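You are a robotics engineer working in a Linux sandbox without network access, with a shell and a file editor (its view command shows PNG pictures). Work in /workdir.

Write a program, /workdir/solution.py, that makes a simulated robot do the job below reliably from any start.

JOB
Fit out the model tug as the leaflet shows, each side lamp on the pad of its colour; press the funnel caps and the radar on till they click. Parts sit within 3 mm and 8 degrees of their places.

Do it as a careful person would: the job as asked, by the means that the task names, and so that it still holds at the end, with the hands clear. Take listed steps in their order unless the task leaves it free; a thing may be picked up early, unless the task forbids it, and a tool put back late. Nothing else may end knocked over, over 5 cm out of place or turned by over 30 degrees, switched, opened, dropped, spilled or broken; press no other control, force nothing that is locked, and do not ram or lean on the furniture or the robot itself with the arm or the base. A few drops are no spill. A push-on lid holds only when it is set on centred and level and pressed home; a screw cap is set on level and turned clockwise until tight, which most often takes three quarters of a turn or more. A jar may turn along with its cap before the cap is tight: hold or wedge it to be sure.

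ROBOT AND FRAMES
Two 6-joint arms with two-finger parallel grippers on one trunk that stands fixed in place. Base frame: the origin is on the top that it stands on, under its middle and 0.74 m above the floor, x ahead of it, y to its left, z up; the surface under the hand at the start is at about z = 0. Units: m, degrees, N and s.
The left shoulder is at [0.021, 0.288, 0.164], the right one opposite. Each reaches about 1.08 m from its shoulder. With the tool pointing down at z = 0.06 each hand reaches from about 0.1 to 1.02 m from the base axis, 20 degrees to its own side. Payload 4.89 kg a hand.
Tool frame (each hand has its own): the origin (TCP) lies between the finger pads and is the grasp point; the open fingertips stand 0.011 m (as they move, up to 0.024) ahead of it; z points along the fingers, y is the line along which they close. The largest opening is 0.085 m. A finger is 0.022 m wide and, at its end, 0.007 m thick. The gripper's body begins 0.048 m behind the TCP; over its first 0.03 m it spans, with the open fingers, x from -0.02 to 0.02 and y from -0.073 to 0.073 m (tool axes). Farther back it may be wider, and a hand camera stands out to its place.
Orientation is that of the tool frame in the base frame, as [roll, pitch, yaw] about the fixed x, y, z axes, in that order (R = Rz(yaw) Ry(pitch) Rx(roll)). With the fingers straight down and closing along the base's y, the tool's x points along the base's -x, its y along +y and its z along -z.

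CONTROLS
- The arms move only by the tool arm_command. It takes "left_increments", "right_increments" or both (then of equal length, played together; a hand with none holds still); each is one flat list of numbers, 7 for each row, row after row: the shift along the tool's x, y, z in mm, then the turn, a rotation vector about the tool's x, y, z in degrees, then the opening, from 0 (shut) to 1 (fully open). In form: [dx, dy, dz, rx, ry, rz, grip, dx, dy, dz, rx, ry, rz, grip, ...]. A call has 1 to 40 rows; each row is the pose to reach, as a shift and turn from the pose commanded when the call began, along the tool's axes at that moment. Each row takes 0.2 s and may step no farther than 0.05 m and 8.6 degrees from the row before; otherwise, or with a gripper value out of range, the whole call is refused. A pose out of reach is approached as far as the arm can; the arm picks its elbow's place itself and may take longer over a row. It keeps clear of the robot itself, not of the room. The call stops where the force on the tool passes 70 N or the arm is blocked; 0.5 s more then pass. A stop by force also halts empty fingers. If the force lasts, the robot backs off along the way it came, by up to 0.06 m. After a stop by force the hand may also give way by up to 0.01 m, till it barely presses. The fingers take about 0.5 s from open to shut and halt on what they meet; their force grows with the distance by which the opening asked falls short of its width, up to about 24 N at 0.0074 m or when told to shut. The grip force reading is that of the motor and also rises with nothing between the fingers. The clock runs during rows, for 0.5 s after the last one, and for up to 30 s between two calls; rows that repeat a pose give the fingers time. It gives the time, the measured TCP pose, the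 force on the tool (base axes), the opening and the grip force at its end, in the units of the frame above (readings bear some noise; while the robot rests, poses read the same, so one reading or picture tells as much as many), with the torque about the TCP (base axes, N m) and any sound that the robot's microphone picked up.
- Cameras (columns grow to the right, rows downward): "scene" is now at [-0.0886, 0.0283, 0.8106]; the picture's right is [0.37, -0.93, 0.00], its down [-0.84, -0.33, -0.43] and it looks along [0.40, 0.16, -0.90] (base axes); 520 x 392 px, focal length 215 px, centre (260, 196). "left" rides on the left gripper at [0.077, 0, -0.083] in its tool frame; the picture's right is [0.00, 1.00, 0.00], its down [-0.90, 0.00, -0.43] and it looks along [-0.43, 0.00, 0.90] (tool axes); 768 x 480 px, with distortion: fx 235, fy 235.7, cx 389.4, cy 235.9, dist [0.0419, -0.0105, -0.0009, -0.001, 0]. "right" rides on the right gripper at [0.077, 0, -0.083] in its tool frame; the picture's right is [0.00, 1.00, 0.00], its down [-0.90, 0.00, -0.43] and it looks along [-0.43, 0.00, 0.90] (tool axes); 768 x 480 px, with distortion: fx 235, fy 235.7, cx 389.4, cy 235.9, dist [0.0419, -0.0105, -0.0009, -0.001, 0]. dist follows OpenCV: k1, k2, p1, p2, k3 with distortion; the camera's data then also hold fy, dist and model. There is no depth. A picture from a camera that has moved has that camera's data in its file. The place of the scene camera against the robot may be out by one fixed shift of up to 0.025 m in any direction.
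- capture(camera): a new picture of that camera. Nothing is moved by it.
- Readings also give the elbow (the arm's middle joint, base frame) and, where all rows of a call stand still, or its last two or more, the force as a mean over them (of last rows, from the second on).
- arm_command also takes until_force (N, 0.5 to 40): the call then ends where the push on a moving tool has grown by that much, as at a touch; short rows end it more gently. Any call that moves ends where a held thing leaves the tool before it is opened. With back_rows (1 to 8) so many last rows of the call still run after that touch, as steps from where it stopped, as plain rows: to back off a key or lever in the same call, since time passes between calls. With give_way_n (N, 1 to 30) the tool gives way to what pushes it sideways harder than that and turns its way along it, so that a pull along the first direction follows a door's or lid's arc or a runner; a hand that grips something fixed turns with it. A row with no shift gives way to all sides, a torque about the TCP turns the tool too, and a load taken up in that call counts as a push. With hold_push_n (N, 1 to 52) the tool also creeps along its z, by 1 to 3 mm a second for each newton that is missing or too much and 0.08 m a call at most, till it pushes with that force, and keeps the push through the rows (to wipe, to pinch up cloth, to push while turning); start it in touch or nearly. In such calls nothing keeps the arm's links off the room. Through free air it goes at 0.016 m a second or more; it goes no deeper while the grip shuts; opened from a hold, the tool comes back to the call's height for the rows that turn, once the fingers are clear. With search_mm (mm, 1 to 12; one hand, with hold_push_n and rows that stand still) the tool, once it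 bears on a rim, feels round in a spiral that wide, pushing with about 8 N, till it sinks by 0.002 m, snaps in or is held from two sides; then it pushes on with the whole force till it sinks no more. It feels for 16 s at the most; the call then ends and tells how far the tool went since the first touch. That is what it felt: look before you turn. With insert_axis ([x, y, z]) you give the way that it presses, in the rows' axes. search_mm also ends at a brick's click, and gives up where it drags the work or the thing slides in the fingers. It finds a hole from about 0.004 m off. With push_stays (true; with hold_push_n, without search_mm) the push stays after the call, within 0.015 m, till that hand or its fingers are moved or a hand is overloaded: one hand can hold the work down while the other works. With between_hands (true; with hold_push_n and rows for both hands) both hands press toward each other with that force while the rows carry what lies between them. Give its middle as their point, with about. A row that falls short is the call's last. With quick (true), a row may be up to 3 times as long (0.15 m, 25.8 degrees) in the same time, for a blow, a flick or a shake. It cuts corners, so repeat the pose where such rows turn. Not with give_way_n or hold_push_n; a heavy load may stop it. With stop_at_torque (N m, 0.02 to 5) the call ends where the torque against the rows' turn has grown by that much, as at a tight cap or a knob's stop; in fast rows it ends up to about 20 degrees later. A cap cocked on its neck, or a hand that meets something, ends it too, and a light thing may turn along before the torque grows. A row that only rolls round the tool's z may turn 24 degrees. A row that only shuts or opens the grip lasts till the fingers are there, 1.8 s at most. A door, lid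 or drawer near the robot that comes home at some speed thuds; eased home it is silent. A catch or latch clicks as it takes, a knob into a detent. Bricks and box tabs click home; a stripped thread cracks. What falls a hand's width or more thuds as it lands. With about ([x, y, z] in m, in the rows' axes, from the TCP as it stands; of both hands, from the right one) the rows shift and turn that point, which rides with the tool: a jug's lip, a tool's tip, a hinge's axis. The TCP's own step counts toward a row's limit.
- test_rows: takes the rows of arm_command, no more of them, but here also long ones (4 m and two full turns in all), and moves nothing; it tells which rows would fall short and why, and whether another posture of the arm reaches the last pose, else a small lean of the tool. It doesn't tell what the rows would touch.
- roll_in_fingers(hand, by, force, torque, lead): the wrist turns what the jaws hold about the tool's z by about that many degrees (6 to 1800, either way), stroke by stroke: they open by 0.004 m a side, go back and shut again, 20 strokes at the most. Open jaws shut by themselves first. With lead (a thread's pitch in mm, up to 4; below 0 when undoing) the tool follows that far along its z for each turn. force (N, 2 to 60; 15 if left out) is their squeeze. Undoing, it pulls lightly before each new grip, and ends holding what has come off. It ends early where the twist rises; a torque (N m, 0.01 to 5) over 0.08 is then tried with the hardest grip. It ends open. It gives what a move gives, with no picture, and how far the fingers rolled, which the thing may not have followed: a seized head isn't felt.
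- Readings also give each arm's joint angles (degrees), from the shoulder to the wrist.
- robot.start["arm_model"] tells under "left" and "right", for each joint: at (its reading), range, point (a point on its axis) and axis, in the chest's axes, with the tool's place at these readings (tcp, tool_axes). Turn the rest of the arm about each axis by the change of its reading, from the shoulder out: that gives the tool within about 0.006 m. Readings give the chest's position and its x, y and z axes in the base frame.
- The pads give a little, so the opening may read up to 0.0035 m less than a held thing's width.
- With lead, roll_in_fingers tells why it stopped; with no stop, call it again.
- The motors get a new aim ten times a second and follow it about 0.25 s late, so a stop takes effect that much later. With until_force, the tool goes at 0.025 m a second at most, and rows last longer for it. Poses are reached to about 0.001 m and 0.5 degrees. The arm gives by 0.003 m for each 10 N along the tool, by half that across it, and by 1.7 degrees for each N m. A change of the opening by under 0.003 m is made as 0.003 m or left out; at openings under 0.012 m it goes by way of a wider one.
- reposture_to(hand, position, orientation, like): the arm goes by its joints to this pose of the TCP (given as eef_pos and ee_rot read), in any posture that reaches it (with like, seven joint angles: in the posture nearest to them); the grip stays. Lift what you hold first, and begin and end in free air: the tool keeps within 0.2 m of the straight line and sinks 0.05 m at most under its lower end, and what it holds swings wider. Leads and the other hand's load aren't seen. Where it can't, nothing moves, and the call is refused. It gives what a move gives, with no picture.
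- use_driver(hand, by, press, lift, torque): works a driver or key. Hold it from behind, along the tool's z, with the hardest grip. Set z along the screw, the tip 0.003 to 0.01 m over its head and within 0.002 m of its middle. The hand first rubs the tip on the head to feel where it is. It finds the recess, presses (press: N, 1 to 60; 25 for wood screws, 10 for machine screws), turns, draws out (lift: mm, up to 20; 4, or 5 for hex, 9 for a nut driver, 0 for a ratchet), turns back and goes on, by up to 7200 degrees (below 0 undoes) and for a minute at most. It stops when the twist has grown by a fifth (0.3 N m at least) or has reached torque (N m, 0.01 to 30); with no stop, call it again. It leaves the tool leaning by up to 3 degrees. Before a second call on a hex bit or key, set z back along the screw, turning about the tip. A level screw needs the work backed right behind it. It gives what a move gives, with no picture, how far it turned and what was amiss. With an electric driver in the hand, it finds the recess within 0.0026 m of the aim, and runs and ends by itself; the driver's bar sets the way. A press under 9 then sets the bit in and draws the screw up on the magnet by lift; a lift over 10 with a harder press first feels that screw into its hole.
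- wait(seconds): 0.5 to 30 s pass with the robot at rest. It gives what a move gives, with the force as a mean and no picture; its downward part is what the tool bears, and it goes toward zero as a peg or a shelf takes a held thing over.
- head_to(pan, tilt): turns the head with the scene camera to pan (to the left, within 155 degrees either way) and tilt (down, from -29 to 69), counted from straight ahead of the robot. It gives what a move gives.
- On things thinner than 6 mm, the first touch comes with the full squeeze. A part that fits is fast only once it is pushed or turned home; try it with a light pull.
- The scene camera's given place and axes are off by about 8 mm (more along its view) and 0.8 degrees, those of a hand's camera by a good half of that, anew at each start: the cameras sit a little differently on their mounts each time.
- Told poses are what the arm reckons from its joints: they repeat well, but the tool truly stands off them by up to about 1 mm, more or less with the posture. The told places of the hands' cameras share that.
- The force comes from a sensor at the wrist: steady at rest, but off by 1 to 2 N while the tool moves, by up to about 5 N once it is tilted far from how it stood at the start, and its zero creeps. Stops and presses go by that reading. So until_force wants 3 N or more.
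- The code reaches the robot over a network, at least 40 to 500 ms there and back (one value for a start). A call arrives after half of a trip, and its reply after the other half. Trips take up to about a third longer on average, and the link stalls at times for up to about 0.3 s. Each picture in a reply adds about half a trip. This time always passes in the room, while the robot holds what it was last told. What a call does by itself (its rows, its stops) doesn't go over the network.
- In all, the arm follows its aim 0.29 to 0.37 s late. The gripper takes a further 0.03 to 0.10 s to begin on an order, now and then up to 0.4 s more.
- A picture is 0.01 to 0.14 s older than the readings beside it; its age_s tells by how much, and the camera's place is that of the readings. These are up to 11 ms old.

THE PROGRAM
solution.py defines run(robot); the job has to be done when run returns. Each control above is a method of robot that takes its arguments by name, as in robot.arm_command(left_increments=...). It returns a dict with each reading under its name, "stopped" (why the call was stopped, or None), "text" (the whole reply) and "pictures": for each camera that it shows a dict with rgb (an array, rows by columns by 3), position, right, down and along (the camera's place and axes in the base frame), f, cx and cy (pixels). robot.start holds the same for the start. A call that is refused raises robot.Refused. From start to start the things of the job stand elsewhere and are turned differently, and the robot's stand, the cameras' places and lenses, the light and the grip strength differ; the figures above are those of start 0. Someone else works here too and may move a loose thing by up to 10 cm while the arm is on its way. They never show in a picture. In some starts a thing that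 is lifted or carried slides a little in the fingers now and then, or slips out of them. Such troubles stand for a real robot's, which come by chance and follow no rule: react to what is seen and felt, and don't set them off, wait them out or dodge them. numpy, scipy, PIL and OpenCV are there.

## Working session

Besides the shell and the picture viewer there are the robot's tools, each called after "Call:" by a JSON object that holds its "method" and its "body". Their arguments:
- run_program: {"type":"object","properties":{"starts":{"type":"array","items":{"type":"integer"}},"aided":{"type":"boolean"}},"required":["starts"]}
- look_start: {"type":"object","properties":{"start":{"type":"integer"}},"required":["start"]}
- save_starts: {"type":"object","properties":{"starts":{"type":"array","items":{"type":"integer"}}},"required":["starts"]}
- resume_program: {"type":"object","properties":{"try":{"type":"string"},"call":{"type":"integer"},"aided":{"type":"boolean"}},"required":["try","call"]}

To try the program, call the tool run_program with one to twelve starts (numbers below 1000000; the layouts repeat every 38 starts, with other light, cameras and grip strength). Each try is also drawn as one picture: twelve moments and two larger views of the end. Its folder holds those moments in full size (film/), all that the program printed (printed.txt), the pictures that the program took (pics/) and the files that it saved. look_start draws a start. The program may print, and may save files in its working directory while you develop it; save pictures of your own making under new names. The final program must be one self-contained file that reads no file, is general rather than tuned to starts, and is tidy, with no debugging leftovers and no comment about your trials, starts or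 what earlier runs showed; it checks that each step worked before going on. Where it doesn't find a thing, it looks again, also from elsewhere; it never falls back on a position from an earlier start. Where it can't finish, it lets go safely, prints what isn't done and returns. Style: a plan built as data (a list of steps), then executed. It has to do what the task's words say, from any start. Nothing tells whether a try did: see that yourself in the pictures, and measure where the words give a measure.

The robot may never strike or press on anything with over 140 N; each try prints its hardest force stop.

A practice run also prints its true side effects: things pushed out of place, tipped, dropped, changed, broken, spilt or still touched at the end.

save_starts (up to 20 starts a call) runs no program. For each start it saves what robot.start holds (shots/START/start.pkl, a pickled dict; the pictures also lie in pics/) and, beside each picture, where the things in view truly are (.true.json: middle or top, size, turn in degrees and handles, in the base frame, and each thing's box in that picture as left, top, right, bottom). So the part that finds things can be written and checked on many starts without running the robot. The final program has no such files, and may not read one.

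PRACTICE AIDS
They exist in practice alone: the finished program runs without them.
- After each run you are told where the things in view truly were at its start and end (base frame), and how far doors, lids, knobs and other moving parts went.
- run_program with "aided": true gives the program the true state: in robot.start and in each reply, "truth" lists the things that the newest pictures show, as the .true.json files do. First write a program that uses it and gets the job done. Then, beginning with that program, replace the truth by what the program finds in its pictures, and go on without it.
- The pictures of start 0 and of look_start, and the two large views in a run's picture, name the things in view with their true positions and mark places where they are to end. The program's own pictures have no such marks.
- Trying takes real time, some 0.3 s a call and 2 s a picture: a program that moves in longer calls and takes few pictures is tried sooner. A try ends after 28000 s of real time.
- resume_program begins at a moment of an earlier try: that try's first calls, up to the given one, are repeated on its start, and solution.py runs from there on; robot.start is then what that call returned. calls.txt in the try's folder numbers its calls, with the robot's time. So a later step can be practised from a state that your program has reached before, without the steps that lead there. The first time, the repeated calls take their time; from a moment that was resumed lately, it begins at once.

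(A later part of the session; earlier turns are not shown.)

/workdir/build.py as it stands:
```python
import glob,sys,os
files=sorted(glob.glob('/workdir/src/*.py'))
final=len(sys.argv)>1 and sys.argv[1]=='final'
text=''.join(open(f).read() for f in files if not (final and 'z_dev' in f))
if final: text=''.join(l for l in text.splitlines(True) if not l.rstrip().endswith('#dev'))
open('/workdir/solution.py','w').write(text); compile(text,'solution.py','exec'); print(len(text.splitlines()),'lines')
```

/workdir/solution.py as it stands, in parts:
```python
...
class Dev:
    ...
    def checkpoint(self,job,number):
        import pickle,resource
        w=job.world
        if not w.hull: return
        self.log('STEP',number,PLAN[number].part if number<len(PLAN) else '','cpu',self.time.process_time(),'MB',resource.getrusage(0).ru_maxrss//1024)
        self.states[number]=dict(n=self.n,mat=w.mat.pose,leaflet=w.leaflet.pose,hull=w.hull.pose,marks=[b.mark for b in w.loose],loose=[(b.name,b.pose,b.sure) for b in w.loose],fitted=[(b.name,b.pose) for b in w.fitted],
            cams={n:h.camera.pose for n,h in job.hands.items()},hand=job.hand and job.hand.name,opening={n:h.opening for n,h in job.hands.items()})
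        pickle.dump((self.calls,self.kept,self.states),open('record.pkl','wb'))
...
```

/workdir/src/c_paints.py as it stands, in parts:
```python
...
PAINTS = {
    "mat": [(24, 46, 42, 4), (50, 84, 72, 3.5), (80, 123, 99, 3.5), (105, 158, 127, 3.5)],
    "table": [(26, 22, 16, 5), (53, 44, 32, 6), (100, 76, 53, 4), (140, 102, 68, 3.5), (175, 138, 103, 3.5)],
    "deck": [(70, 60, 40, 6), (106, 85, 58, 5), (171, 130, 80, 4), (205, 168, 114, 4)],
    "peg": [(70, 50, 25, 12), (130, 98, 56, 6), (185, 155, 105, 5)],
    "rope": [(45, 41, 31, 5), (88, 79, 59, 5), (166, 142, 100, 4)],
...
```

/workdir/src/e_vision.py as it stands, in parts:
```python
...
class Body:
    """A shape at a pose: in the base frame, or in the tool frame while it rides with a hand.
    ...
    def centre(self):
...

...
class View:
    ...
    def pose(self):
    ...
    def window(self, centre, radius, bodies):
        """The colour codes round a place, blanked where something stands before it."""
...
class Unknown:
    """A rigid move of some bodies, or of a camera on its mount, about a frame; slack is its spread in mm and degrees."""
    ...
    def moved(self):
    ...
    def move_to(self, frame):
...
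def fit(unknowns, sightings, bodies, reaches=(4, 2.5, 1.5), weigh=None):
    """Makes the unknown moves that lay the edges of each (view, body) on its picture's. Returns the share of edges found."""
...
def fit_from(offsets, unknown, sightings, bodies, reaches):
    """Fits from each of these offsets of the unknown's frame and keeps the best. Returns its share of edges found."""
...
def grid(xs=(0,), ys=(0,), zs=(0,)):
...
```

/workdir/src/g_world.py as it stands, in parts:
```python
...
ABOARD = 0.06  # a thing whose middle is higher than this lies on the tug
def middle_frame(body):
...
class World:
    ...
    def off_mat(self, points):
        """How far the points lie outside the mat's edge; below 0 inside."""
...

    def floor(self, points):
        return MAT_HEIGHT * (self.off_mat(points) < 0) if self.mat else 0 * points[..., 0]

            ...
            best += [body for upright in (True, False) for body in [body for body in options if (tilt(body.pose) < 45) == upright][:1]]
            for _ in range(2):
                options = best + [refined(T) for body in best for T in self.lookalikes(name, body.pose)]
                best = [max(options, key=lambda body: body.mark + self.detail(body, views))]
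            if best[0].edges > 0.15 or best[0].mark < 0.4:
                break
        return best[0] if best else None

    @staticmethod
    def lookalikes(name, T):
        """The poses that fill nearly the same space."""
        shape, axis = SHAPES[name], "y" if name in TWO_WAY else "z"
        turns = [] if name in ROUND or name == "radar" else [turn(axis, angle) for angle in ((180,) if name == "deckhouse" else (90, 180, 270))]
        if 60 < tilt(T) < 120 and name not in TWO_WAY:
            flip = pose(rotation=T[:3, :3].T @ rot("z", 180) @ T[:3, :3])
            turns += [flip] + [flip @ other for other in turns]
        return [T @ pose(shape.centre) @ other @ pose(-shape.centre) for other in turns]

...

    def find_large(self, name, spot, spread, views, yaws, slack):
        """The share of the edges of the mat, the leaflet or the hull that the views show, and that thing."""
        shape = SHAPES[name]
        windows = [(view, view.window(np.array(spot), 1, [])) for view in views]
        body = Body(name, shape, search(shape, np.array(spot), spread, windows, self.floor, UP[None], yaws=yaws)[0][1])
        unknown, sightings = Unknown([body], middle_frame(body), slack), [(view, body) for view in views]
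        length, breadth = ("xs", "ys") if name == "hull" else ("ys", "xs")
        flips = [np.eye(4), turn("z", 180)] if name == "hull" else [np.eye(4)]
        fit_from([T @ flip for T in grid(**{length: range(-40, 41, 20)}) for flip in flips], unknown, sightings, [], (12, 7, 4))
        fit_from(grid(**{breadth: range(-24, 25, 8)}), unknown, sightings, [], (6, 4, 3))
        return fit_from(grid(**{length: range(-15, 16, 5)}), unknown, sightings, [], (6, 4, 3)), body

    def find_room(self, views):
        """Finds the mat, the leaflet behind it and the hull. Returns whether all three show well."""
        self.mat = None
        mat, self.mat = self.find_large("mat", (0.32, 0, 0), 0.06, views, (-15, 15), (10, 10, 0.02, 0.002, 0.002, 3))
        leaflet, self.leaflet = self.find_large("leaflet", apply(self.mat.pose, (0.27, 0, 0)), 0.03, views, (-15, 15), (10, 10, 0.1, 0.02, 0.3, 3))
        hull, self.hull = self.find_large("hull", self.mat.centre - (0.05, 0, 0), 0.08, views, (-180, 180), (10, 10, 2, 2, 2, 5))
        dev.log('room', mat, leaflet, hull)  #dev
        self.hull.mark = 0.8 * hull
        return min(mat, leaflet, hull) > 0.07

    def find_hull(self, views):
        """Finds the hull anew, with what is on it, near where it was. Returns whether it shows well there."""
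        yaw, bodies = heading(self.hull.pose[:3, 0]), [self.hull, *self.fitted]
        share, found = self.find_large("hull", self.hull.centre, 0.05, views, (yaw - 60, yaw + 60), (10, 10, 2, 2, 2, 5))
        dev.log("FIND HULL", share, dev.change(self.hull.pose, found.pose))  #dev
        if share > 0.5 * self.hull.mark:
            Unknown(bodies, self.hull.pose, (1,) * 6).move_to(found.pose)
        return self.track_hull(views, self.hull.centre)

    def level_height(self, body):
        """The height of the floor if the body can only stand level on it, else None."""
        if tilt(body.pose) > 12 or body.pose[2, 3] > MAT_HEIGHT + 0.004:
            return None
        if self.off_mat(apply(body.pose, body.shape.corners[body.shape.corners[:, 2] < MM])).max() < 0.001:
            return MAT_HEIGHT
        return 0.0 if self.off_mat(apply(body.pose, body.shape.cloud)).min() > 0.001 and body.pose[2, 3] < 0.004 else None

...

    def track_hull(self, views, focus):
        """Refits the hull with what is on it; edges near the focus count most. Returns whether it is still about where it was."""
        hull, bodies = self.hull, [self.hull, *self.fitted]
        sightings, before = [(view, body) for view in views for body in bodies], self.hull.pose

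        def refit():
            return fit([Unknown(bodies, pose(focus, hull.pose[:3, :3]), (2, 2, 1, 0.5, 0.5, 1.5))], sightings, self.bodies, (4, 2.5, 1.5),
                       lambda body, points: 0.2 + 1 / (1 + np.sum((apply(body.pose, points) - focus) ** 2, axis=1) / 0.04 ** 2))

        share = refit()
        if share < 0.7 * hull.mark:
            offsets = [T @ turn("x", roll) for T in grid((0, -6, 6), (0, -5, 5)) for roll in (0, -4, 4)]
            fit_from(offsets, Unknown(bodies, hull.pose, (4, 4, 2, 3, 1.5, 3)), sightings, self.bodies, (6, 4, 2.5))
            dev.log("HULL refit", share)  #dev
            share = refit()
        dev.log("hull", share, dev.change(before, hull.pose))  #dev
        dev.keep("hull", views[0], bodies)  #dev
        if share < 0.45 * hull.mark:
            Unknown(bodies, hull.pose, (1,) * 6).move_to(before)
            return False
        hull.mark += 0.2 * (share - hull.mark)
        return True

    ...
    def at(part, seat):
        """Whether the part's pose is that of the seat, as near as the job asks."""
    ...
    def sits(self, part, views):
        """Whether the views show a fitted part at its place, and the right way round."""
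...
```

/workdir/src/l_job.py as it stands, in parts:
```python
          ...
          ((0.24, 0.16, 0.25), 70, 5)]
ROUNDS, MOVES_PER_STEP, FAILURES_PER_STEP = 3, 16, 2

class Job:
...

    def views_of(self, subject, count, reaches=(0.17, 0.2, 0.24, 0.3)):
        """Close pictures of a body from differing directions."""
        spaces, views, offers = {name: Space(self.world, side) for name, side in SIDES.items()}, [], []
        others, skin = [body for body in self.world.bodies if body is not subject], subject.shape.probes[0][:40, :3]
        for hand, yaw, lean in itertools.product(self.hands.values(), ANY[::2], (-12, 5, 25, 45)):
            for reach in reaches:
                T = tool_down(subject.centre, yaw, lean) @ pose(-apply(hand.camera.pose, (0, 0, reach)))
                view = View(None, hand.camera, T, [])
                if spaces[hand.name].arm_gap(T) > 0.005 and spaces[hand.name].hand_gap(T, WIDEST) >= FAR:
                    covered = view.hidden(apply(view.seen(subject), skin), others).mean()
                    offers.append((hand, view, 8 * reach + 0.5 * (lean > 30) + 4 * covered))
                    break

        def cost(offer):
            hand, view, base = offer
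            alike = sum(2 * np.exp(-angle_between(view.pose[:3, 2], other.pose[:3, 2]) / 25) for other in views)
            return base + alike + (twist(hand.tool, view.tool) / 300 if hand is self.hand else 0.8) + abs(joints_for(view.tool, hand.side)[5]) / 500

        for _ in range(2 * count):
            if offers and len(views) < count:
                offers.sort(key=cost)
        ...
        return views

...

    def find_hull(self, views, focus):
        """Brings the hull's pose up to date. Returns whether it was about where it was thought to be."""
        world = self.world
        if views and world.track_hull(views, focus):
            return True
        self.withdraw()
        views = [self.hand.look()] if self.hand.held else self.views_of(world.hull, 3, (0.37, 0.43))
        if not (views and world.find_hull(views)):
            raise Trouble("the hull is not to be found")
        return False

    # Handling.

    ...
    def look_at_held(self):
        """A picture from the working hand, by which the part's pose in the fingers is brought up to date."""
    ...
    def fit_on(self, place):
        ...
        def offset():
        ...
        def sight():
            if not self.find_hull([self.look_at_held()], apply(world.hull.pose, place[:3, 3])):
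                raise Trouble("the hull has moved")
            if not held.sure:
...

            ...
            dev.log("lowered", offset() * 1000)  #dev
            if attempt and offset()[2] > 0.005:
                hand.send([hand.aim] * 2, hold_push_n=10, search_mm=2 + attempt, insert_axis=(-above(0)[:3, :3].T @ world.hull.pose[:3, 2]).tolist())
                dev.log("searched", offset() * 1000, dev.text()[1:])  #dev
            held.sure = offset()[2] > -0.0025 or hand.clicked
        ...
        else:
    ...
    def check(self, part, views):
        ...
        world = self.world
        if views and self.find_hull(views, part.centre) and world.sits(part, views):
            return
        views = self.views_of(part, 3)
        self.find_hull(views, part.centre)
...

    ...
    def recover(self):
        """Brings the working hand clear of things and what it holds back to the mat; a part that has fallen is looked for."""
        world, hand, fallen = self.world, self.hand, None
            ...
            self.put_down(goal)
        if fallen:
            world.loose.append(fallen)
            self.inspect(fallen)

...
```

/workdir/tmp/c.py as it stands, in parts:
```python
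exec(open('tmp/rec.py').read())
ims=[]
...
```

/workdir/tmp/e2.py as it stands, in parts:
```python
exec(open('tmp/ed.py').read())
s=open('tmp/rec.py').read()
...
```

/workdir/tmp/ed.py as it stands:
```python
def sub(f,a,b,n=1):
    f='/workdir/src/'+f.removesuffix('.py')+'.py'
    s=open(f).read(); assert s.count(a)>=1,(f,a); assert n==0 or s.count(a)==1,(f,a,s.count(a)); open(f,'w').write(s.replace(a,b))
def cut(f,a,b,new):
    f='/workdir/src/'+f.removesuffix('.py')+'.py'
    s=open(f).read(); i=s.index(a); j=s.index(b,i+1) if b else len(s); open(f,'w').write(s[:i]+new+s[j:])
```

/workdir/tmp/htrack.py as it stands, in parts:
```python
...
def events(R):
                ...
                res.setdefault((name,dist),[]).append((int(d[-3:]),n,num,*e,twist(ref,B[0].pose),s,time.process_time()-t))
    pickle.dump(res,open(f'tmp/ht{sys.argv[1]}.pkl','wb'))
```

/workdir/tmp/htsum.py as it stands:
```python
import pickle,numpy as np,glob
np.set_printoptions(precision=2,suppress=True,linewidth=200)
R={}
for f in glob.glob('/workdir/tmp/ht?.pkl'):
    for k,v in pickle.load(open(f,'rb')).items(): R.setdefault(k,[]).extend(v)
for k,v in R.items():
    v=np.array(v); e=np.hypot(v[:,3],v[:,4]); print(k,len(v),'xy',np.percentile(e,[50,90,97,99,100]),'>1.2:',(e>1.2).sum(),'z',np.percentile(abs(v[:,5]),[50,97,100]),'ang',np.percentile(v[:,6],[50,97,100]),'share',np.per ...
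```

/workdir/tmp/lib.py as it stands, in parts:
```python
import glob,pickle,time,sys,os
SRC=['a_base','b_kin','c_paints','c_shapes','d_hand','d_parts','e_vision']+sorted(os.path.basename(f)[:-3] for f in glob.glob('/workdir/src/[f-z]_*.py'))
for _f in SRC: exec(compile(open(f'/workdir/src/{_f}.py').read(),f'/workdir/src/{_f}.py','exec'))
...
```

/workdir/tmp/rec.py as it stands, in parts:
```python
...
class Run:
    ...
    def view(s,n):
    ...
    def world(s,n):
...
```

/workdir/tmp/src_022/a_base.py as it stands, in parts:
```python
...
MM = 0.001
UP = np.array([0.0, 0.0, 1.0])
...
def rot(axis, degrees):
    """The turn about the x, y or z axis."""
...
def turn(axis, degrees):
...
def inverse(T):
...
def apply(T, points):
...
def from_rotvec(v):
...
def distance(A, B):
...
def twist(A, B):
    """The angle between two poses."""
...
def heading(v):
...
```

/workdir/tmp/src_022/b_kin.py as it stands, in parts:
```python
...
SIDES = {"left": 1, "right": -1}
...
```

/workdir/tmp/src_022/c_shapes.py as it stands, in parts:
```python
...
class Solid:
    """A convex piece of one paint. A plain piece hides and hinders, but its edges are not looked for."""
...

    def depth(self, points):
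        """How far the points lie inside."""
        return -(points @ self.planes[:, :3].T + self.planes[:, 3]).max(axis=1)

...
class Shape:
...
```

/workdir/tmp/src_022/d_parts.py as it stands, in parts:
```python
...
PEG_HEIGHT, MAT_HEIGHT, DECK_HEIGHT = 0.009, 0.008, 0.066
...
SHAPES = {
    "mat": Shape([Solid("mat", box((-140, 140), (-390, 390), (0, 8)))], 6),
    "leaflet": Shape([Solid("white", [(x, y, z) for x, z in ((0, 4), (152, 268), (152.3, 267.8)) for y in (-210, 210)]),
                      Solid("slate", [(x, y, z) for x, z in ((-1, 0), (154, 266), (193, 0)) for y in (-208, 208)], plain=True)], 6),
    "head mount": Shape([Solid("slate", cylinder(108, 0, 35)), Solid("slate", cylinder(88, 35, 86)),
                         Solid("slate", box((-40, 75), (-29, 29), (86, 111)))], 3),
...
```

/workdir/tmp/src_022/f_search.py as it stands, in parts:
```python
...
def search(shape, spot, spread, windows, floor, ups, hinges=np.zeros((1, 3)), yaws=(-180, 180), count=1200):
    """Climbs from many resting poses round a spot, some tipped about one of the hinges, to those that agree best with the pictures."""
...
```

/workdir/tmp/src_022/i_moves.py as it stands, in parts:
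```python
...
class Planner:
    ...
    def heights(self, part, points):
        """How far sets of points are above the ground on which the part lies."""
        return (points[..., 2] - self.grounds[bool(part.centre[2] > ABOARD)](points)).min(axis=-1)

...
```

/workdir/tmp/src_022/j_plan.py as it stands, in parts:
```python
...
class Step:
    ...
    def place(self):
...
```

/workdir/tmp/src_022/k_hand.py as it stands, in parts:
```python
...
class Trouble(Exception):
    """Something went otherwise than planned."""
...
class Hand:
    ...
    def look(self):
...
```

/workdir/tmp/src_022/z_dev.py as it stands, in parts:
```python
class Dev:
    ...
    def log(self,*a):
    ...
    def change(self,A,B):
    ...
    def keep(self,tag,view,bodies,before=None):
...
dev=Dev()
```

View /workdir/tmp/o.png

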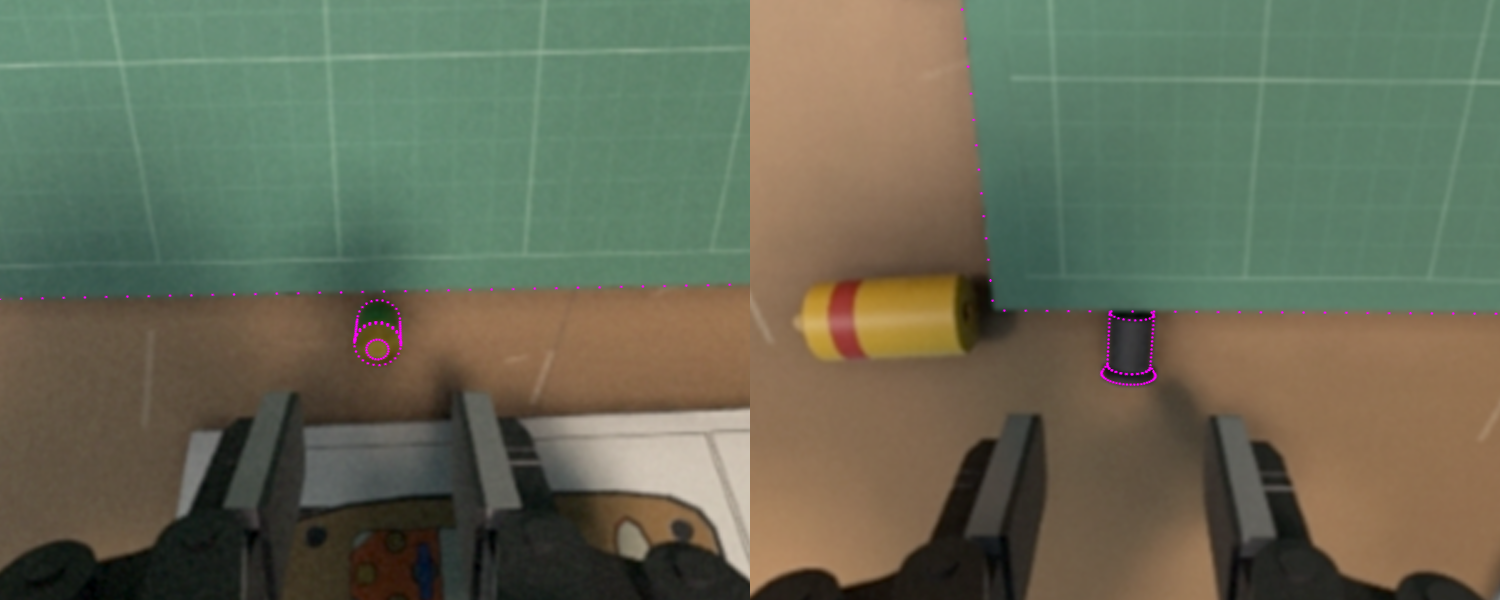

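```bash
cd /workdir && export OMP_NUM_THREADS=1 && cat > tmp/e1.py <<'E'
exec(open('tmp/ed.py').read())
sub('g_world','''    def floor(self, points):
        return MAT_HEIGHT * (self.off_mat(points) < 0) if self.mat else 0 * points[..., 0]''','''    def floor(self, points, margin=0):
        return MAT_HEIGHT * (self.off_mat(points) < margin) if self.mat else 0 * points[..., 0]''')
sub('i_moves','''        """How far sets of points are above the ground on which the part lies."""
        return (points[..., 2] - self.grounds[bool(part.centre[2] > ABOARD)](points)).min(axis=-1)''','''        """How far sets of points are above the ground on which the part lies, with some room for the mat's edge."""
        ground = np.maximum(self.grounds[bool(part.centre[2] > ABOARD)](points), self.world.floor(points, 0.002))
        return (points[..., 2] - ground).min(axis=-1)''')
cut('g_world','    def track_hull(self, views, focus):','    @staticmethod\n    def at(part, seat):','''    def move_hull(self, T):
        Unknown([self.hull, *self.fitted], self.hull.pose, (1,) * 6).move_to(T)

    def track_hull(self, views, focus):
        """Refits the hull with what is on it; edges near the focus count most. Returns whether it is still about where it was.

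        Its fender and the seams of its planks can pass for the deck's edge, so the fit sets out from several places."""
        hull, bodies = self.hull, [self.hull, *self.fitted]
        sightings, before = [(view, body) for view in views for body in bodies], hull.pose
        pivot = pose(apply(inverse(before), focus))

        def nearness(body, points):
            return 0.2 + 1 / (1 + np.sum((apply(body.pose, points) - focus) ** 2, axis=1) / 0.04 ** 2)

        def refit(offset):
            self.move_hull(before @ offset)
            fit([Unknown(bodies, hull.pose @ pivot, (2, 2, 0.05, 0.02, 0.02, 1))], sightings, self.bodies, (3.5, 2))
            share = fit([Unknown(bodies, hull.pose @ pivot, (2, 2, 1, 0.5, 0.5, 1.5))], sightings, self.bodies, (2.5, 1.5), nearness)
            return share * np.exp(-distance(before @ pivot, hull.pose @ pivot) / 0.025), share, hull.pose

        options = []
        for offsets in (grid(ys=(0, -1.6, 1.6)), grid((-4, 0, 4), (-5.5, -3.3, 0, 3.3, 5.5))):
            options += map(refit, offsets)
            _, share, found = max(options, key=lambda option: option[0])
            if share > 0.7 * hull.mark:
                break
        stayed = share > 0.45 * hull.mark
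        self.move_hull(found if stayed else before)
        hull.mark += 0.2 * (share - hull.mark) * stayed
        dev.log("hull" if len(options) < 4 else "HULL wide", share, dev.change(before, found))  #dev
        dev.keep("hull", views[0], bodies)  #dev
        return stayed

''')
sub('g_world','''        yaw, bodies = heading(self.hull.pose[:3, 0]), [self.hull, *self.fitted]
''','''        yaw = heading(self.hull.pose[:3, 0])
''')
sub('g_world','''            Unknown(bodies, self.hull.pose, (1,) * 6).move_to(found.pose)
''','''            self.move_hull(found.pose)
''')
sub('g_world','''        self.hull.mark = 0.8 * hull
''','''        self.hull.mark, self.hull.sure = 0.8 * hull, True
''')
sub('l_job','''        views = [self.hand.look()] if self.hand.held else self.views_of(world.hull, 3, (0.37, 0.43))
        if not''','''        world.hull.sure = not self.hand.held
        views = [self.hand.look()] if self.hand.held else self.views_of(world.hull, 3, WHOLE_TUG)
        if not''')
sub('l_job','''ROUNDS, MOVES_PER_STEP''','''ONE_PART, WHOLE_TUG = (0.17, 0.2, 0.24, 0.3), (0.3, 0.37, 0.43)  # distances to look from
ROUNDS, MOVES_PER_STEP''')
sub('l_job','reaches=(0.17, 0.2, 0.24, 0.3)','reaches=ONE_PART')
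sub('l_job','''            if attempt and offset()[2] > 0.005:
''','''            if attempt and offset()[2] > 0.005:
                world.hull.sure = False
''')
sub('l_job','''        if fallen:
            world.loose.append(fallen)
''','''        if not world.hull.sure:
            self.find_hull(self.views_of(world.hull, 3, WHOLE_TUG), world.hull.centre)
            world.hull.sure = True
        if fallen:
            world.loose.append(fallen)
''')
sub('l_job','''"""Brings the working hand clear of things and what it holds back to the mat; a part that has fallen is looked for."""''','''"""Brings the working hand clear of things and what it holds back to the mat; what may have moved or fallen is looked for."""''')
E
python3 tmp/e1.py; sed -n '/def recover/,/# The steps/p' src/l_job.py; cat > tmp/ht2.py <<'E'
exec(open('tmp/htrack.py').read().split('rng=np')[0])
rng=np.random.default_rng(1); res={}
for d in sys.argv[2:]:
    R=Run(d+'/'); E=events(R); refs={}
    for h in SIDES:
        P=[e[2][0][1] for e in E if e[1]==h]
        if len(P)>3:
            D=np.median([dev.change(P[0],p) for p in P],axis=0); refs[h]=P[0]@pose(D[:3]*MM,from_rotvec(np.radians(D[3:])))
    for n,h,bs,seat,num in [e for e in E if e[1] in refs][1::3]:
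        v=R.view(n); W=R.world(n); ref=refs[h]; a=rng.uniform(0,6.28)
        for dist in (1.5,3,6,40):
            prior=ref@pose(np.array([np.cos(a),np.sin(a),0])*dist*MM,rot('z',rng.normal(0,dist/5))); C=prior@inverse(bs[0][1])
            B=[Body(k,SHAPES[k],C@T) for k,T,_ in bs]; t=time.process_time(); W.hull,W.fitted=B[0],B[1:]; W.hull.mark=.24
            s=W.track_hull([v],apply(prior,seat))
            e=(apply(inverse(ref)@B[0].pose,seat)-seat)*1000
            res.setdefault(('track',dist,bool(s)),[]).append((int(d[-3:]),n,num,*e,twist(ref,B[0].pose),s,time.process_time()-t))
    pickle.dump(res,open(f'tmp/ht{sys.argv[1]}.pkl','wb'))
E
(timeout 570 python3 tmp/ht2.py a 023_start267 023_start270 023_start274 023_start275  &  timeout 570 python3 tmp/ht2.py b 021_start218 021_start220 021_start222 022_start249 ; wait); python3 tmp/htsum.py
```

```text
    def recover(self):
        """Brings the working hand clear of things and what it holds back to the mat; what may have moved or fallen is looked for."""
        world, hand, fallen = self.world, self.hand, None
        if hand.held:
            hand.set_opening(0)
            if hand.width < 0.002:
                fallen = self.let_go()
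                fallen.pose, fallen.sure = pose((*fallen.centre[:2], world.ground(True)(fallen.centre))), False
        elif hand.opening == 0 and self.way_out is not None:
            hand.set_opening(hand.width + LET_GO)
        self.withdraw()
        if hand.held:
            goal = Planner(world, hand.name, self.refused).unload(hand.name, hand.tool, hand.held)
            if goal is None:
                raise Trouble(f"there is no room to set the {hand.held.name} down")
            self.put_down(goal)
        if not world.hull.sure:
            self.find_hull(self.views_of(world.hull, 3, WHOLE_TUG), world.hull.centre)
            world.hull.sure = True
        if fallen:
            world.loose.append(fallen)
            self.inspect(fallen)

    # The steps.
('track', 1.5, True) 154 xy [0.27 0.56 0.7  0.91 1.2 ] >1.2: 1 z [0.17 0.71 0.86] ang [0.17 0.41 0.7 ] share [1. 1. 1.] t 0.48
('track', 3, True) 152 xy [0.32 1.07 1.93 2.64 3.42] >1.2: 13 z [0.2  0.71 0.87] ang [0.18 0.51 0.92] share [1. 1. 1.] t 0.77
('track', 6, True) 140 xy [0.34 1.34 5.3  5.62 6.1 ] >1.2: 16 z [0.21 0.86 1.24] ang [0.22 1.43 1.83] share [1. 1. 1.] t 2.32
('track', 40, False) 154 xy [40.   46.45 61.9  84.8  92.27] >1.2: 154 z [0. 0. 0.] ang [ 4.05 14.5  21.69] share [0. 0. 0.] t 2.32
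('track', 3, False) 2 xy [3.25 3.3  3.31 3.32 3.32] >1.2: 2 z [0. 0. 0.] ang [0.3  0.37 0.38] share [0. 0. 0.] t 1.85
('track', 6, False) 14 xy [ 7.36 10.17 11.25 11.7  11.93] >1.2: 14 z [0. 0. 0.] ang [2.59 3.72 3.72] share [0. 0. 0.] t 2.02
```

```bash
cd /workdir && export OMP_NUM_THREADS=1 && cat > tmp/e1.py <<'E'
exec(open('tmp/ed.py').read())
sub('l_job','''world.ground(True)(fallen.centre))), False
''','''world.ground(True)(fallen.centre))), False
                world.loose.append(fallen)
''')
sub('l_job','''        if fallen:
            world.loose.append(fallen)
''','''        if fallen:
''')
E
python3 tmp/e1.py; python3 build.py; python3 - <<'E'
s=open('/workdir/solution.py').read()
s=s.replace("""        self.log('STEP',number,""","""        if number in (3,7,11,16): w.move_hull(w.hull.pose@pose((0.012,-0.012,0),rot('z',6))); self.log('ESTIMATE OFFSET')
        self.log('STEP',number,""")
open('/workdir/solution.py','w').write(s)
E
```

```text
2107 lines
```

Call:
{"method": "run_program", "body": {"starts": [268,272]}}

```text
start 268: the program ran to its end; ended at 1372 s after 669 calls; force stops 0; side effects: none; picture: runs/024_start268/film.png
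truly, at the start (base frame, m): tug hull middle [0.265, 0.055, 0.046], turned -90.0 degrees; deckhouse middle [0.229, 0.418, 0.027], turned 71.0 degrees; wheelhouse middle [0.321, 0.285, 0.027], turned -131.0 degrees; funnel middle [0.09, -0.102, 0.024], turned 148.0 degrees; funnel middle [0.491, -0.353, 0.011], turned -140.0 degrees; wheelhouse roof middle [0.421, 0.201, 0.019], turned 29.0 degrees; mast middle [0.463, -0.138, 0.039], turned -140.0 degrees; searchlight middle [0.279, -0.316, 0.021], turned -24.0 degrees; red side lamp middle [0.294, -0.257, 0.018], turned 121.0 degrees; green side lamp middle [0.406, -0.084, 0.018], turned -8.0 degrees; towing winch middle [0.327, 0.456, 0.022], turned 15.0 degrees; work boat middle [0.455, 0.305, 0.017], turned -95.0 degrees; capstan middle [0.224, -0.31, 0.021], turned 85.0 degrees; bollard middle [0.368, 0.071, 0.018], turned 77.0 degrees; bollard middle [0.371, -0.041, 0.018], turned -16.0 degrees; bollard middle [0.371, -0.138, 0.018], turned 162.0 degrees
truly, at the end (base frame, m): tug hull middle [0.265, 0.055, 0.046], turned -90.0 degrees; deckhouse middle [0.265, 0.033, 0.093], turned -90.0 degrees; wheelhouse middle [0.265, 0.004, 0.121], turned -90.0 degrees; funnel middle [0.28, 0.072, 0.126], turned 137.0 degrees; funnel middle [0.25, 0.071, 0.126], turned 117.0 degrees; wheelhouse roof middle [0.265, 0.004, 0.143], turned -90.0 degrees; mast middle [0.266, 0.024, 0.175], turned -70.0 degrees; searchlight middle [0.266, -0.016, 0.157], turned -53.0 degrees; red side lamp middle [0.287, 0.005, 0.154], turned 130.0 degrees; green side lamp middle [0.245, 0.005, 0.154], turned -46.0 degrees; towing winch middle [0.265, 0.121, 0.09], turned -90.0 degrees; work boat middle [0.265, 0.167, 0.083], turned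 -90.0 degrees; capstan middle [0.265, -0.085, 0.087], turned 48.0 degrees; bollard middle [0.238, -0.053, 0.084], turned 84.0 degrees; bollard middle [0.292, -0.053, 0.084], turned 5.0 degrees; bollard middle [0.243, 0.203, 0.084], turned -155.0 degrees
bollard: the hull has moved
deckhouse: the hull has moved
funnel cap: the hull has moved
red lamp: the hull is not to be found
The tug is fitted out.

start 272: the program ran to its end; ended at 1952 s after 847 calls; force stops 0; side effects: none; picture: runs/024_start272/film.png
truly, at the start (base frame, m): tug hull middle [0.209, 0.042, 0.044], turned 123.0 degrees; deckhouse middle [0.21, 0.322, 0.027], turned -163.0 degrees; wheelhouse middle [0.225, 0.458, 0.024], turned 177.0 degrees; funnel middle [0.227, -0.177, 0.032], turned -90.0 degrees; funnel middle [0.196, -0.233, 0.032], turned -145.0 degrees; wheelhouse roof middle [0.417, 0.205, 0.019], turned -179.0 degrees; mast middle [0.387, 0.128, 0.039], turned -103.0 degrees; red side lamp middle [0.484, 0.033, 0.01], turned -58.0 degrees; green side lamp middle [0.447, -0.304, 0.018], turned -157.0 degrees; towing winch middle [0.348, 0.424, 0.024], turned 4.0 degrees; work boat middle [0.453, 0.34, 0.017], turned -114.0 degrees; capstan middle [0.388, -0.325, 0.021], turned 163.0 degrees; bollard middle [0.492, -0.139, 0.007], turned -89.0 degrees; bollard middle [0.38, -0.192, 0.018], turned -174.0 degrees; bollard middle [0.458, 0.134, 0.018], turned 176.0 degrees; funnel cap middle [0.295, -0.344, 0.012], turned 45.0 degrees
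truly, at the end (base frame, m): tug hull middle [0.209, 0.042, 0.044], turned 123.0 degrees; deckhouse middle [0.194, 0.06, 0.091], turned 123.0 degrees; wheelhouse middle [0.177, 0.085, 0.118], turned 123.0 degrees; funnel middle [0.226, 0.037, 0.125], turned -75.0 degrees; funnel middle [0.201, 0.02, 0.124], turned -110.0 degrees; wheelhouse roof middle [0.175, 0.085, 0.14], turned 123.0 degrees; mast middle [0.387, 0.128, 0.039], turned -103.0 degrees; searchlight middle [0.163, 0.101, 0.154], turned 124.0 degrees; red side lamp middle [0.375, 0.035, 0.018], turned -78.0 degrees; green side lamp middle [0.193, 0.095, 0.152], turned -90.0 degrees; towing winch middle [0.243, -0.013, 0.09], turned 123.0 degrees; work boat middle [0.268, -0.051, 0.085], turned -56.0 degrees; capstan middle [0.13, 0.159, 0.082], turned -143.0 degrees; bollard middle [0.27, -0.094, 0.085], turned -153.0 degrees; bollard middle [0.17, 0.147, 0.081], turned 139.0 degrees; bollard middle [0.307, -0.07, 0.087], turned -162.0 degrees
bollard: the hull is not to be found
bollard: the fingers did not close on the bollard as they should
deckhouse: the hull is not to be found
funnel cap: the hull is not to be found
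red lamp: the hull is not to be found
red lamp: the hull is not to be found
red lamp: the hull is not to be found
red lamp: the hull is not to be found
red lamp: the hull is not to be found
red lamp: the hull is not to be found
red lamp: the hull is not to be found
red lamp: the hull is not to be found
red lamp: the hull is not to be found
red lamp: the hull is not to be found
red lamp: the hull is not to be found
red lamp: the hull is not to be found
red lamp: the hull is not to be found
red lamp: the hull is not to be found
red lamp: the hull is not to be found
red lamp: the hull is not to be found
the hull is not to be found
Not done: red lamp, mast, radar
```

```bash
cd /workdir && grep -n "STEP 14 " -A28 runs/024_start268/log.txt | cut -c1-170; grep -n "sits searchlight" runs/024_start268/log.txt; grep -h "FIND HULL\|HULL wide\|OFFSET" runs/024_start2*/log.txt | head -70 | cut -c1-100
```

```text
269:467 941s STEP 14 searchlight cpu 170.38 MB 247
270-467 941s move searchlight final right at [ 280. -316.   21.] w14 tilt0 lean12>12 sure=False cost0.3
271-474 956s inspect searchlight 1.01 0.25 [-0.1 -0.0 -0.6 0.6 -0.3 -1.2] 0.67
272-474 956s move searchlight final right at [ 279. -317.   21.] w14 tilt1 lean12>12 sure=True cost0.3
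273-478 964s confirm 1.10 1.01 [-0.7 0.0 0.6 -0.6 0.3 -0.2]
274-480 969s at grasp [-2.2 -0.0 -0.7 0.0 -0.2 -0.2] [1.5 0.7 0.3]
275-481 970s width 14.10 14.00 [1.1 0.9 0.6]
276-482 970s settled 0.15 [-0.4 -0.0 -0.0] [0.1 -0.1 -0.0]
277-485 976s held 0.08 0.09 [0.2 0.0 -0.5 -0.1 -0.2 -0.0]
278-485 976s hull 0.17 [-0.2 0.7 0.1 0.3 -0.1 -0.2]
279-487 979s held 0.07 0.07 [0.2 0.0 -0.7 -0.0 0.8 -0.0]
280-487 979s hull 0.18 [0.0 -0.4 -0.2 -0.1 0.1 0.2]
281-488 982s lined up [0.1 0.2 12.0]
282-489 986s lowered [0.7 0.3 0.1]
283-492 989s hull 0.16 [0.3 -0.3 1.1 -0.1 -0.0 0.1]
284-492 989s sits searchlight 0.77 0.24 [0.1 0.6 -0.0 -0.2 -0.2 1.1] [140.7 111.5 95.1 93.8]
285-492 989s STEP 15 green lamp cpu 174.14 MB 247
286-492 989s pads green 0.31 -0.56
287-492 989s move green lamp final right at [406. -84.  18.] w13 tilt0 lean0>0 sure=True cost0.3
288-494 995s confirm 1.11 1.01 [0.6 0.7 0.0 0.0 0.0 -0.2]
289-496 1000s at grasp [-1.1 0.6 0.9 -0.3 -0.2 -0.2] [0.9 0.1 0.7]
290-497 1001s width 12.70 12.80 [0.9 0.1 0.8]
291-498 1001s settled 0.17 [-0.5 0.1 -0.0] [-0.4 -0.2 -0.0]
292-501 1006s held 0.13 0.15 [-0.2 0.0 -1.3 -3.9 -3.5 -0.0]
293-501 1006s hull 0.18 [0.3 -1.0 -0.8 -0.3 0.0 -0.3]
294-503 1009s held 0.13 0.15 [-0.1 0.0 -1.7 -5.1 -4.9 -0.0]
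295-503 1009s hull 0.17 [0.2 0.2 -0.4 0.0 -0.0 0.0]
296-504 1012s lined up [-0.2 -0.1 11.7]
297-505 1016s lowered [-0.7 -0.0 -0.0]
284:492 989s sits searchlight 0.77 0.24 [0.1 0.6 -0.0 -0.2 -0.2 1.1] [140.7 111.5 95.1 93.8]
385:648 1329s sits searchlight 0.73 0.06 [0.1 -0.2 -0.0 0.1 -0.0 2.3] [99.1 86.4 84.2 75.1]
97 194s ESTIMATE OFFSET
106 208s HULL wide 0.06 [-0.6 6.2 -0.1 0.1 -0.1 0.0]
107 208s FIND HULL 0.23 [-18.9 25.4 -10.3 0.3 2.5 -4.4]
107 208s HULL wide 0.14 [0.6 -0.0 0.2 0.0 0.0 -0.1]
120 233s HULL wide 0.09 [-0.0 2.8 -1.2 -0.0 -0.2 -0.1]
126 246s FIND HULL 0.22 [7.7 -9.6 9.4 0.9 -2.6 -1.6]
126 246s HULL wide 0.15 [-0.2 -0.3 0.4 -0.0 0.1 -0.0]
212 418s ESTIMATE OFFSET
235 477s HULL wide 0.03 [0.3 1.2 -0.1 -0.0 -0.0 -0.6]
236 477s FIND HULL 0.53 [-22.8 16.5 -2.1 0.4 1.4 174.2]
251 507s HULL wide 0.06 [-0.1 0.6 -0.7 -0.4 -0.1 0.1]
257 525s FIND HULL 0.20 [-12.5 -1.3 2.8 1.1 4.6 179.6]
257 525s HULL wide 0.15 [0.6 -0.7 0.6 -0.4 -0.0 -0.1]
360 729s ESTIMATE OFFSET
370 748s HULL wide 0.03 [-0.4 -0.3 -0.2 -0.2 0.1 -0.1]
371 748s FIND HULL 0.23 [-12.7 10.5 2.4 -2.2 -0.0 -6.1]
508 1019s ESTIMATE OFFSET
518 1036s HULL wide 0.04 [-5.1 3.9 -0.7 0.2 0.1 0.0]
519 1036s FIND HULL 0.20 [-44.8 20.0 -7.4 7.2 6.4 174.2]
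519 1036s HULL wide 0.05 [0.3 0.1 0.4 0.1 -0.1 -0.2]
532 1070s HULL wide 0.03 [0.5 -0.1 -0.0 -0.1 -0.1 -0.5]
538 1093s FIND HULL 0.16 [-34.2 6.0 9.3 7.1 1.1 178.8]
538 1093s HULL wide 0.09 [-0.4 -1.4 -0.6 1.0 -0.0 0.1]
548 1124s HULL wide 0.12 [0.7 -1.2 0.5 0.9 -0.2 0.7]
98 197s ESTIMATE OFFSET
150 306s HULL wide 0.06 [-4.1 4.5 -0.2 0.1 0.1 -0.1]
151 306s FIND HULL 0.17 [-18.0 24.8 8.2 11.7 2.8 -9.0]
151 306s HULL wide 0.10 [0.1 -0.2 0.1 0.0 0.0 0.1]
165 338s HULL wide 0.10 [0.0 0.8 -0.3 -0.2 0.0 0.1]
172 352s FIND HULL 0.26 [9.6 -14.6 -4.0 -13.7 -3.3 3.1]
277 559s ESTIMATE OFFSET
294 593s HULL wide 0.08 [-4.1 4.9 -0.6 0.1 -0.0 0.3]
295 593s FIND HULL 0.06 [-1.8 123.1 14.5 -1.6 -2.3 124.0]
295 593s HULL wide 0.09 [-4.2 4.8 -0.6 0.0 -0.1 0.3]
309 629s HULL wide 0.06 [-4.7 0.7 0.0 0.3 0.0 0.2]
315 645s FIND HULL 0.24 [-10.7 11.6 1.0 -1.4 0.1 -5.8]
403 818s ESTIMATE OFFSET
413 836s HULL wide 0.04 [-0.2 -0.1 0.1 -0.1 -0.0 -0.2]
414 836s FIND HULL 0.07 [-26.2 126.5 2.1 4.9 2.8 -124.5]
414 836s HULL wide 0.04 [-0.3 0.0 0.1 -0.0 0.0 -0.2]
428 876s HULL wide 0.04 [-0.2 0.2 0.0 0.1 0.0 -0.1]
435 902s FIND HULL 0.21 [-10.7 14.3 0.8 1.3 -0.2 -6.0]
593 1220s ESTIMATE OFFSET
603 1239s HULL wide 0.04 [-0.0 5.8 0.1 -0.0 -0.1 0.3]
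604 1239s FIND HULL 0.14 [-66.1 18.3 -8.5 -2.7 13.0 171.1]
604 1239s HULL wide 0.04 [-0.2 0.1 -0.2 0.0 0.0 0.0]
617 1277s HULL wide 0.04 [-0.0 0.6 -0.4 0.0 0.1 0.2]
624 1300s FIND HULL 0.13 [-9.8 -0.9 10.9 -10.3 -1.6 2.9]
624 1300s HULL wide 0.04 [0.1 -0.3 0.3 0.2 -0.1 0.0]
635 1337s HULL wide 0.06 [0.5 0.7 -0.0 0.2 -0.1 0.1]
636 1337s FIND HULL 0.07 [-85.3 -68.3 -4.1 -2.8 1.3 -5.5]
636 1337s HULL wide 0.07 [0.6 0.6 0.0 0.1 -0.1 0.1]
649 1371s HULL wide 0.04 [-0.5 -0.4 0.2 0.4 0.0 -0.2]
655 1391s FIND HULL 0.12 [99.1 -8.9 -4.2 -0.9 -6.2 167.1]
655 1391s HULL wide 0.05 [-4.4 -0.3 -0.7 0.1 0.3 -0.3]
665 1426s HULL wide 0.06 [0.3 -1.0 -0.5 0.0 -0.0 -0.2]
666 1426s FIND HULL 0.09 [-57.6 -42.1 -1.2 -7.5 11.1 -158.9]
666 1426s HULL wide 0.06 [0.6 0.8 0.0 0.1 -0.1 0.1]
679 1458s HULL wide 0.04 [-0.5 -0.5 -0.2 -0.0 0.0 -0.3]
685 1476s FIND HULL 0.12 [95.2 -10.5 -5.3 -0.3 -7.6 165.0]
685 1476s HULL wide 0.05 [0.3 -2.0 0.5 0.4 -0.1 -0.2]
695 1508s HULL wide 0.06 [0.6 -0.9 -0.4 0.1 -0.1 -0.1]
696 1508s FIND HULL 0.08 [-38.6 -42.0 -4.1 -6.6 10.4 -165.6]
696 1508s HULL wide 0.06 [0.6 -1.0 -0.4 0.0 -0.1 -0.1]
709 1542s HULL wide 0.04 [-0.5 -0.4 -0.5 -0.0 0.1 -0.2]
715 1561s FIND HULL 0.05 [27.0 -111.7 4.1 6.2 13.0 162.4]
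715 1561s HULL wide 0.05 [0.1 -2.1 0.6 0.3 -0.1 -0.2]
725 1594s HULL wide 0.06 [0.9 1.0 -0.0 -0.0 -0.1 0.2]
726 1594s FIND HULL 0.09 [-113.0 -88.1 -1.9 -3.3 6.4 1.8]
726 1594s HULL wide 0.06 [0.9 0.9 -0.0 -0.0 -0.1 0.2]
```

```bash
cd /workdir && export OMP_NUM_THREADS=1 && cat > tmp/e1.py <<'E'
exec(open('tmp/ed.py').read())
sub('c_shapes','''    def depth(self, points):
        """How far the points lie inside."""''','''    def moved(self, T):
        return Solid(list(PAINTS)[self.paint], apply(T, self.corners) / MM, self.plain)

    def depth(self, points):
        """How far the points lie inside."""''')
cut('g_world','    def find_large(self, name','    def level_height','''    def find_large(self, shape, spot, spread, views, yaws, slack):
        """The share of the edges of the mat, the leaflet or the tug that the views show, and its pose."""
        windows = [(view, view.window(np.array(spot), 1, [])) for view in views]
        body = Body("large", shape, search(shape, np.array(spot), spread, windows, self.floor, UP[None], yaws=yaws)[0][1])
        unknown, sightings = Unknown([body], middle_frame(body), slack), [(view, body) for view in views]
        length, breadth = ("xs", "ys") if np.ptp(shape.corners, axis=0).argmax() == 0 else ("ys", "xs")
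        flips = [np.eye(4), turn("z", 180)] if np.ptp(yaws) > 180 else [np.eye(4)]
        fit_from([T @ flip for T in grid(**{length: range(-40, 41, 20)}) for flip in flips], unknown, sightings, [], (12, 7, 4))
        fit_from(grid(**{breadth: range(-24, 25, 8)}), unknown, sightings, [], (6, 4, 3))
        return fit_from(grid(**{length: range(-15, 16, 5)}), unknown, sightings, [], (6, 4, 3)), body.pose

    def find_room(self, views):
        """Finds the mat, the leaflet behind it and the hull. Returns whether all three show well."""
        def found(name, spot, spread, yaws, slack):
            share, T = self.find_large(SHAPES[name], spot, spread, views, yaws, slack)
            return Body(name, SHAPES[name], T, mark=0.8 * share, sure=True)

        self.mat = None
        self.mat = found("mat", (0.32, 0, 0), 0.06, (-15, 15), (10, 10, 0.02, 0.002, 0.002, 3))
        self.leaflet = found("leaflet", apply(self.mat.pose, (0.27, 0, 0)), 0.03, (-15, 15), (10, 10, 0.1, 0.02, 0.3, 3))
        self.hull = found("hull", self.mat.centre - (0.05, 0, 0), 0.08, (-180, 180), (10, 10, 2, 2, 2, 5))
        dev.log('room', self.mat.mark, self.leaflet.mark, self.hull.mark)  #dev
        return min(body.mark for body in (self.mat, self.leaflet, self.hull)) > 0.056

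    def find_hull(self, views):
        """Finds the hull anew, with what is on it, near where it was. Returns whether it shows well there."""
        before, yaw = self.hull.pose, heading(self.hull.pose[:3, 0])
        tug = Shape([solid.moved(inverse(before) @ body.pose) for body in (self.hull, *self.fitted) for solid in body.shape.solids], 2.5)
        share, found = self.find_large(tug, self.hull.centre, 0.04, views, (yaw - 45, yaw + 45), (10, 10, 1, 1, 1, 5))
        dev.log("FIND HULL", share, dev.change(self.hull.pose, found))  #dev
        self.move_hull(found)
        if self.track_hull(views, self.hull.centre):
            return True
        self.move_hull(before)
        return False

''')
cut('l_job','    def find_hull(self, views, focus):','    # Handling.','''    def find_hull(self, views, focus):
        """Brings the hull's pose up to date; if these views don't show it, it is looked for from farther off."""
        world = self.world
        if not (views and world.track_hull(views, focus)):
            views = self.views_of(world.hull, 3, WHOLE_TUG)
            world.hull.sure = bool(views) and world.find_hull(views)
            if not world.hull.sure:
                raise Trouble("the hull is not to be found")

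''')
sub('l_job','''            if not self.find_hull([self.look_at_held()], apply(world.hull.pose, place[:3, 3])):
                raise''','''            if not world.track_hull([self.look_at_held()], apply(world.hull.pose, place[:3, 3])):
                world.hull.sure = False
                raise''')
sub('l_job','''        if views and self.find_hull(views, part.centre) and world.sits(part, views):
            return
''','''        if views and world.track_hull(views, part.centre) and world.sits(part, views):
            return
''')
sub('l_job','''            self.find_hull(self.views_of(world.hull, 3, WHOLE_TUG), world.hull.centre)
            world.hull.sure = True
''','''            self.find_hull([], None)
''')
E
python3 tmp/e1.py; cat > tmp/fh.py <<'E'
exec(open('tmp/rec.py').read())
rng=np.random.default_rng(0)
for r,ends in (('024_start268/',(126,257,538)),('024_start272/',(172,315,435,624,655,685,715))):
    if sys.argv[1] not in r: continue
    R=Run(r); ref=R.states[2]['hull']
    for n in ends:
        ns=[k for k in range(n-8,n+1) if R.calls[k][0]=='capture'][-3:]; V=[R.view(k) for k in ns]
        for t in range(3):
            W=R.world(n); W.hull.mark=.22; a=rng.uniform(0,6.28); W.move_hull(ref@pose(np.array([np.cos(a),np.sin(a),0])*(.02,.05,.1)[t],rot('z',rng.uniform(-30,30)))); t0=time.time()
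            ok=W.find_hull(V); print(n,ns,len(W.fitted),ok,round(W.hull.mark,2),dev.change(ref,W.hull.pose).round(1),round(time.time()-t0),flush=True)
E
(timeout 570 python3 tmp/fh.py 268 > tmp/s1.txt & timeout 570 python3 tmp/fh.py 272 > tmp/s2.txt; wait); cat tmp/s1.txt tmp/s2.txt
```

```text
126 [122, 124, 126] 3 True 0.21 [-0.  -0.1 -0.3  0.7 -0.3 -0.3] 5
126 [122, 124, 126] 3 True 0.21 [-0.  -0.1 -0.3  0.7 -0.2 -0.3] 4
126 [122, 124, 126] 3 True 0.21 [-0.  -0.1 -0.4  0.7 -0.2 -0.3] 4
257 [253, 255, 257] 7 True 0.21 [-0.3  0.1  0.3  0.8 -0.1 -0.1] 8
257 [253, 255, 257] 7 True 0.21 [-0.2  0.1  0.3  0.8 -0.1 -0.1] 9
257 [253, 255, 257] 7 True 0.21 [-0.2  0.2  0.3  0.8 -0.1 -0.1] 13
538 [534, 536, 538] 16 True 0.21 [-0.1 -0.7  0.1 -0.1 -0.3 -0.2] 10
538 [534, 536, 538] 16 True 0.21 [-0.1 -0.6  0.1 -0.1 -0.3 -0.2] 8
538 [534, 536, 538] 16 True 0.21 [-0.1 -0.8  0.1 -0.1 -0.3 -0.2] 9
172 [167, 170, 172] 3 True 0.22 [ 0.  -2.2  1.6 -1.9 -0.   0.1] 3
172 [167, 170, 172] 3 True 0.22 [ 0.  -2.2  1.6 -1.9 -0.1  0.1] 2
172 [167, 170, 172] 3 True 0.22 [ 0.  -2.2  1.6 -1.9 -0.1  0.1] 2
315 [311, 313, 315] 7 True 0.21 [ 0.2 -0.8  0.9 -1.  -0.   0.1] 3
315 [311, 313, 315] 7 True 0.21 [ 0.2 -1.   1.  -1.1 -0.   0.1] 6
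315 [311, 313, 315] 7 True 0.21 [ 0.2 -0.8  0.9 -1.  -0.   0.1] 4
435 [430, 433, 435] 11 True 0.22 [-0.1  0.7  0.4  0.1  0.1  0.1] 5
435 [430, 433, 435] 11 True 0.22 [-0.1  0.7  0.4  0.1  0.1  0.1] 5
435 [430, 433, 435] 11 True 0.22 [-0.1  0.7  0.4  0.1  0.1  0.1] 6
624 [619, 621, 624] 16 True 0.22 [-0.   0.6  0.4 -0.2 -0.1  0.2] 9
624 [619, 621, 624] 16 True 0.22 [-0.   0.6  0.4 -0.2 -0.1  0.2] 11
624 [619, 621, 624] 16 True 0.22 [-0.   0.6  0.4 -0.2 -0.1  0.2] 9
655 [651, 653, 655] 16 True 0.22 [ 0.   0.3  0.5 -0.4 -0.1  0.2] 6
655 [651, 653, 655] 16 True 0.22 [ 0.   0.3  0.5 -0.4 -0.1  0.2] 7
655 [651, 653, 655] 16 True 0.22 [-0.   0.3  0.5 -0.4 -0.1  0.2] 6
685 [681, 683, 685] 16 True 0.22 [ 0.   0.2  0.5 -0.4 -0.1  0.2] 6
685 [681, 683, 685] 16 False 0.22 [33.1 37.5 -0.   0.   0.  13.3] 15
685 [681, 683, 685] 16 True 0.22 [ 0.   0.2  0.5 -0.4 -0.1  0.2] 6
715 [711, 713, 715] 16 True 0.22 [ 0.1  0.3  0.6 -0.3 -0.1  0.2] 6
715 [711, 713, 715] 16 True 0.22 [ 0.1  0.3  0.6 -0.3 -0.1  0.2] 6
715 [711, 713, 715] 16 True 0.22 [ 0.1  0.3  0.6 -0.3 -0.1  0.2] 6
```

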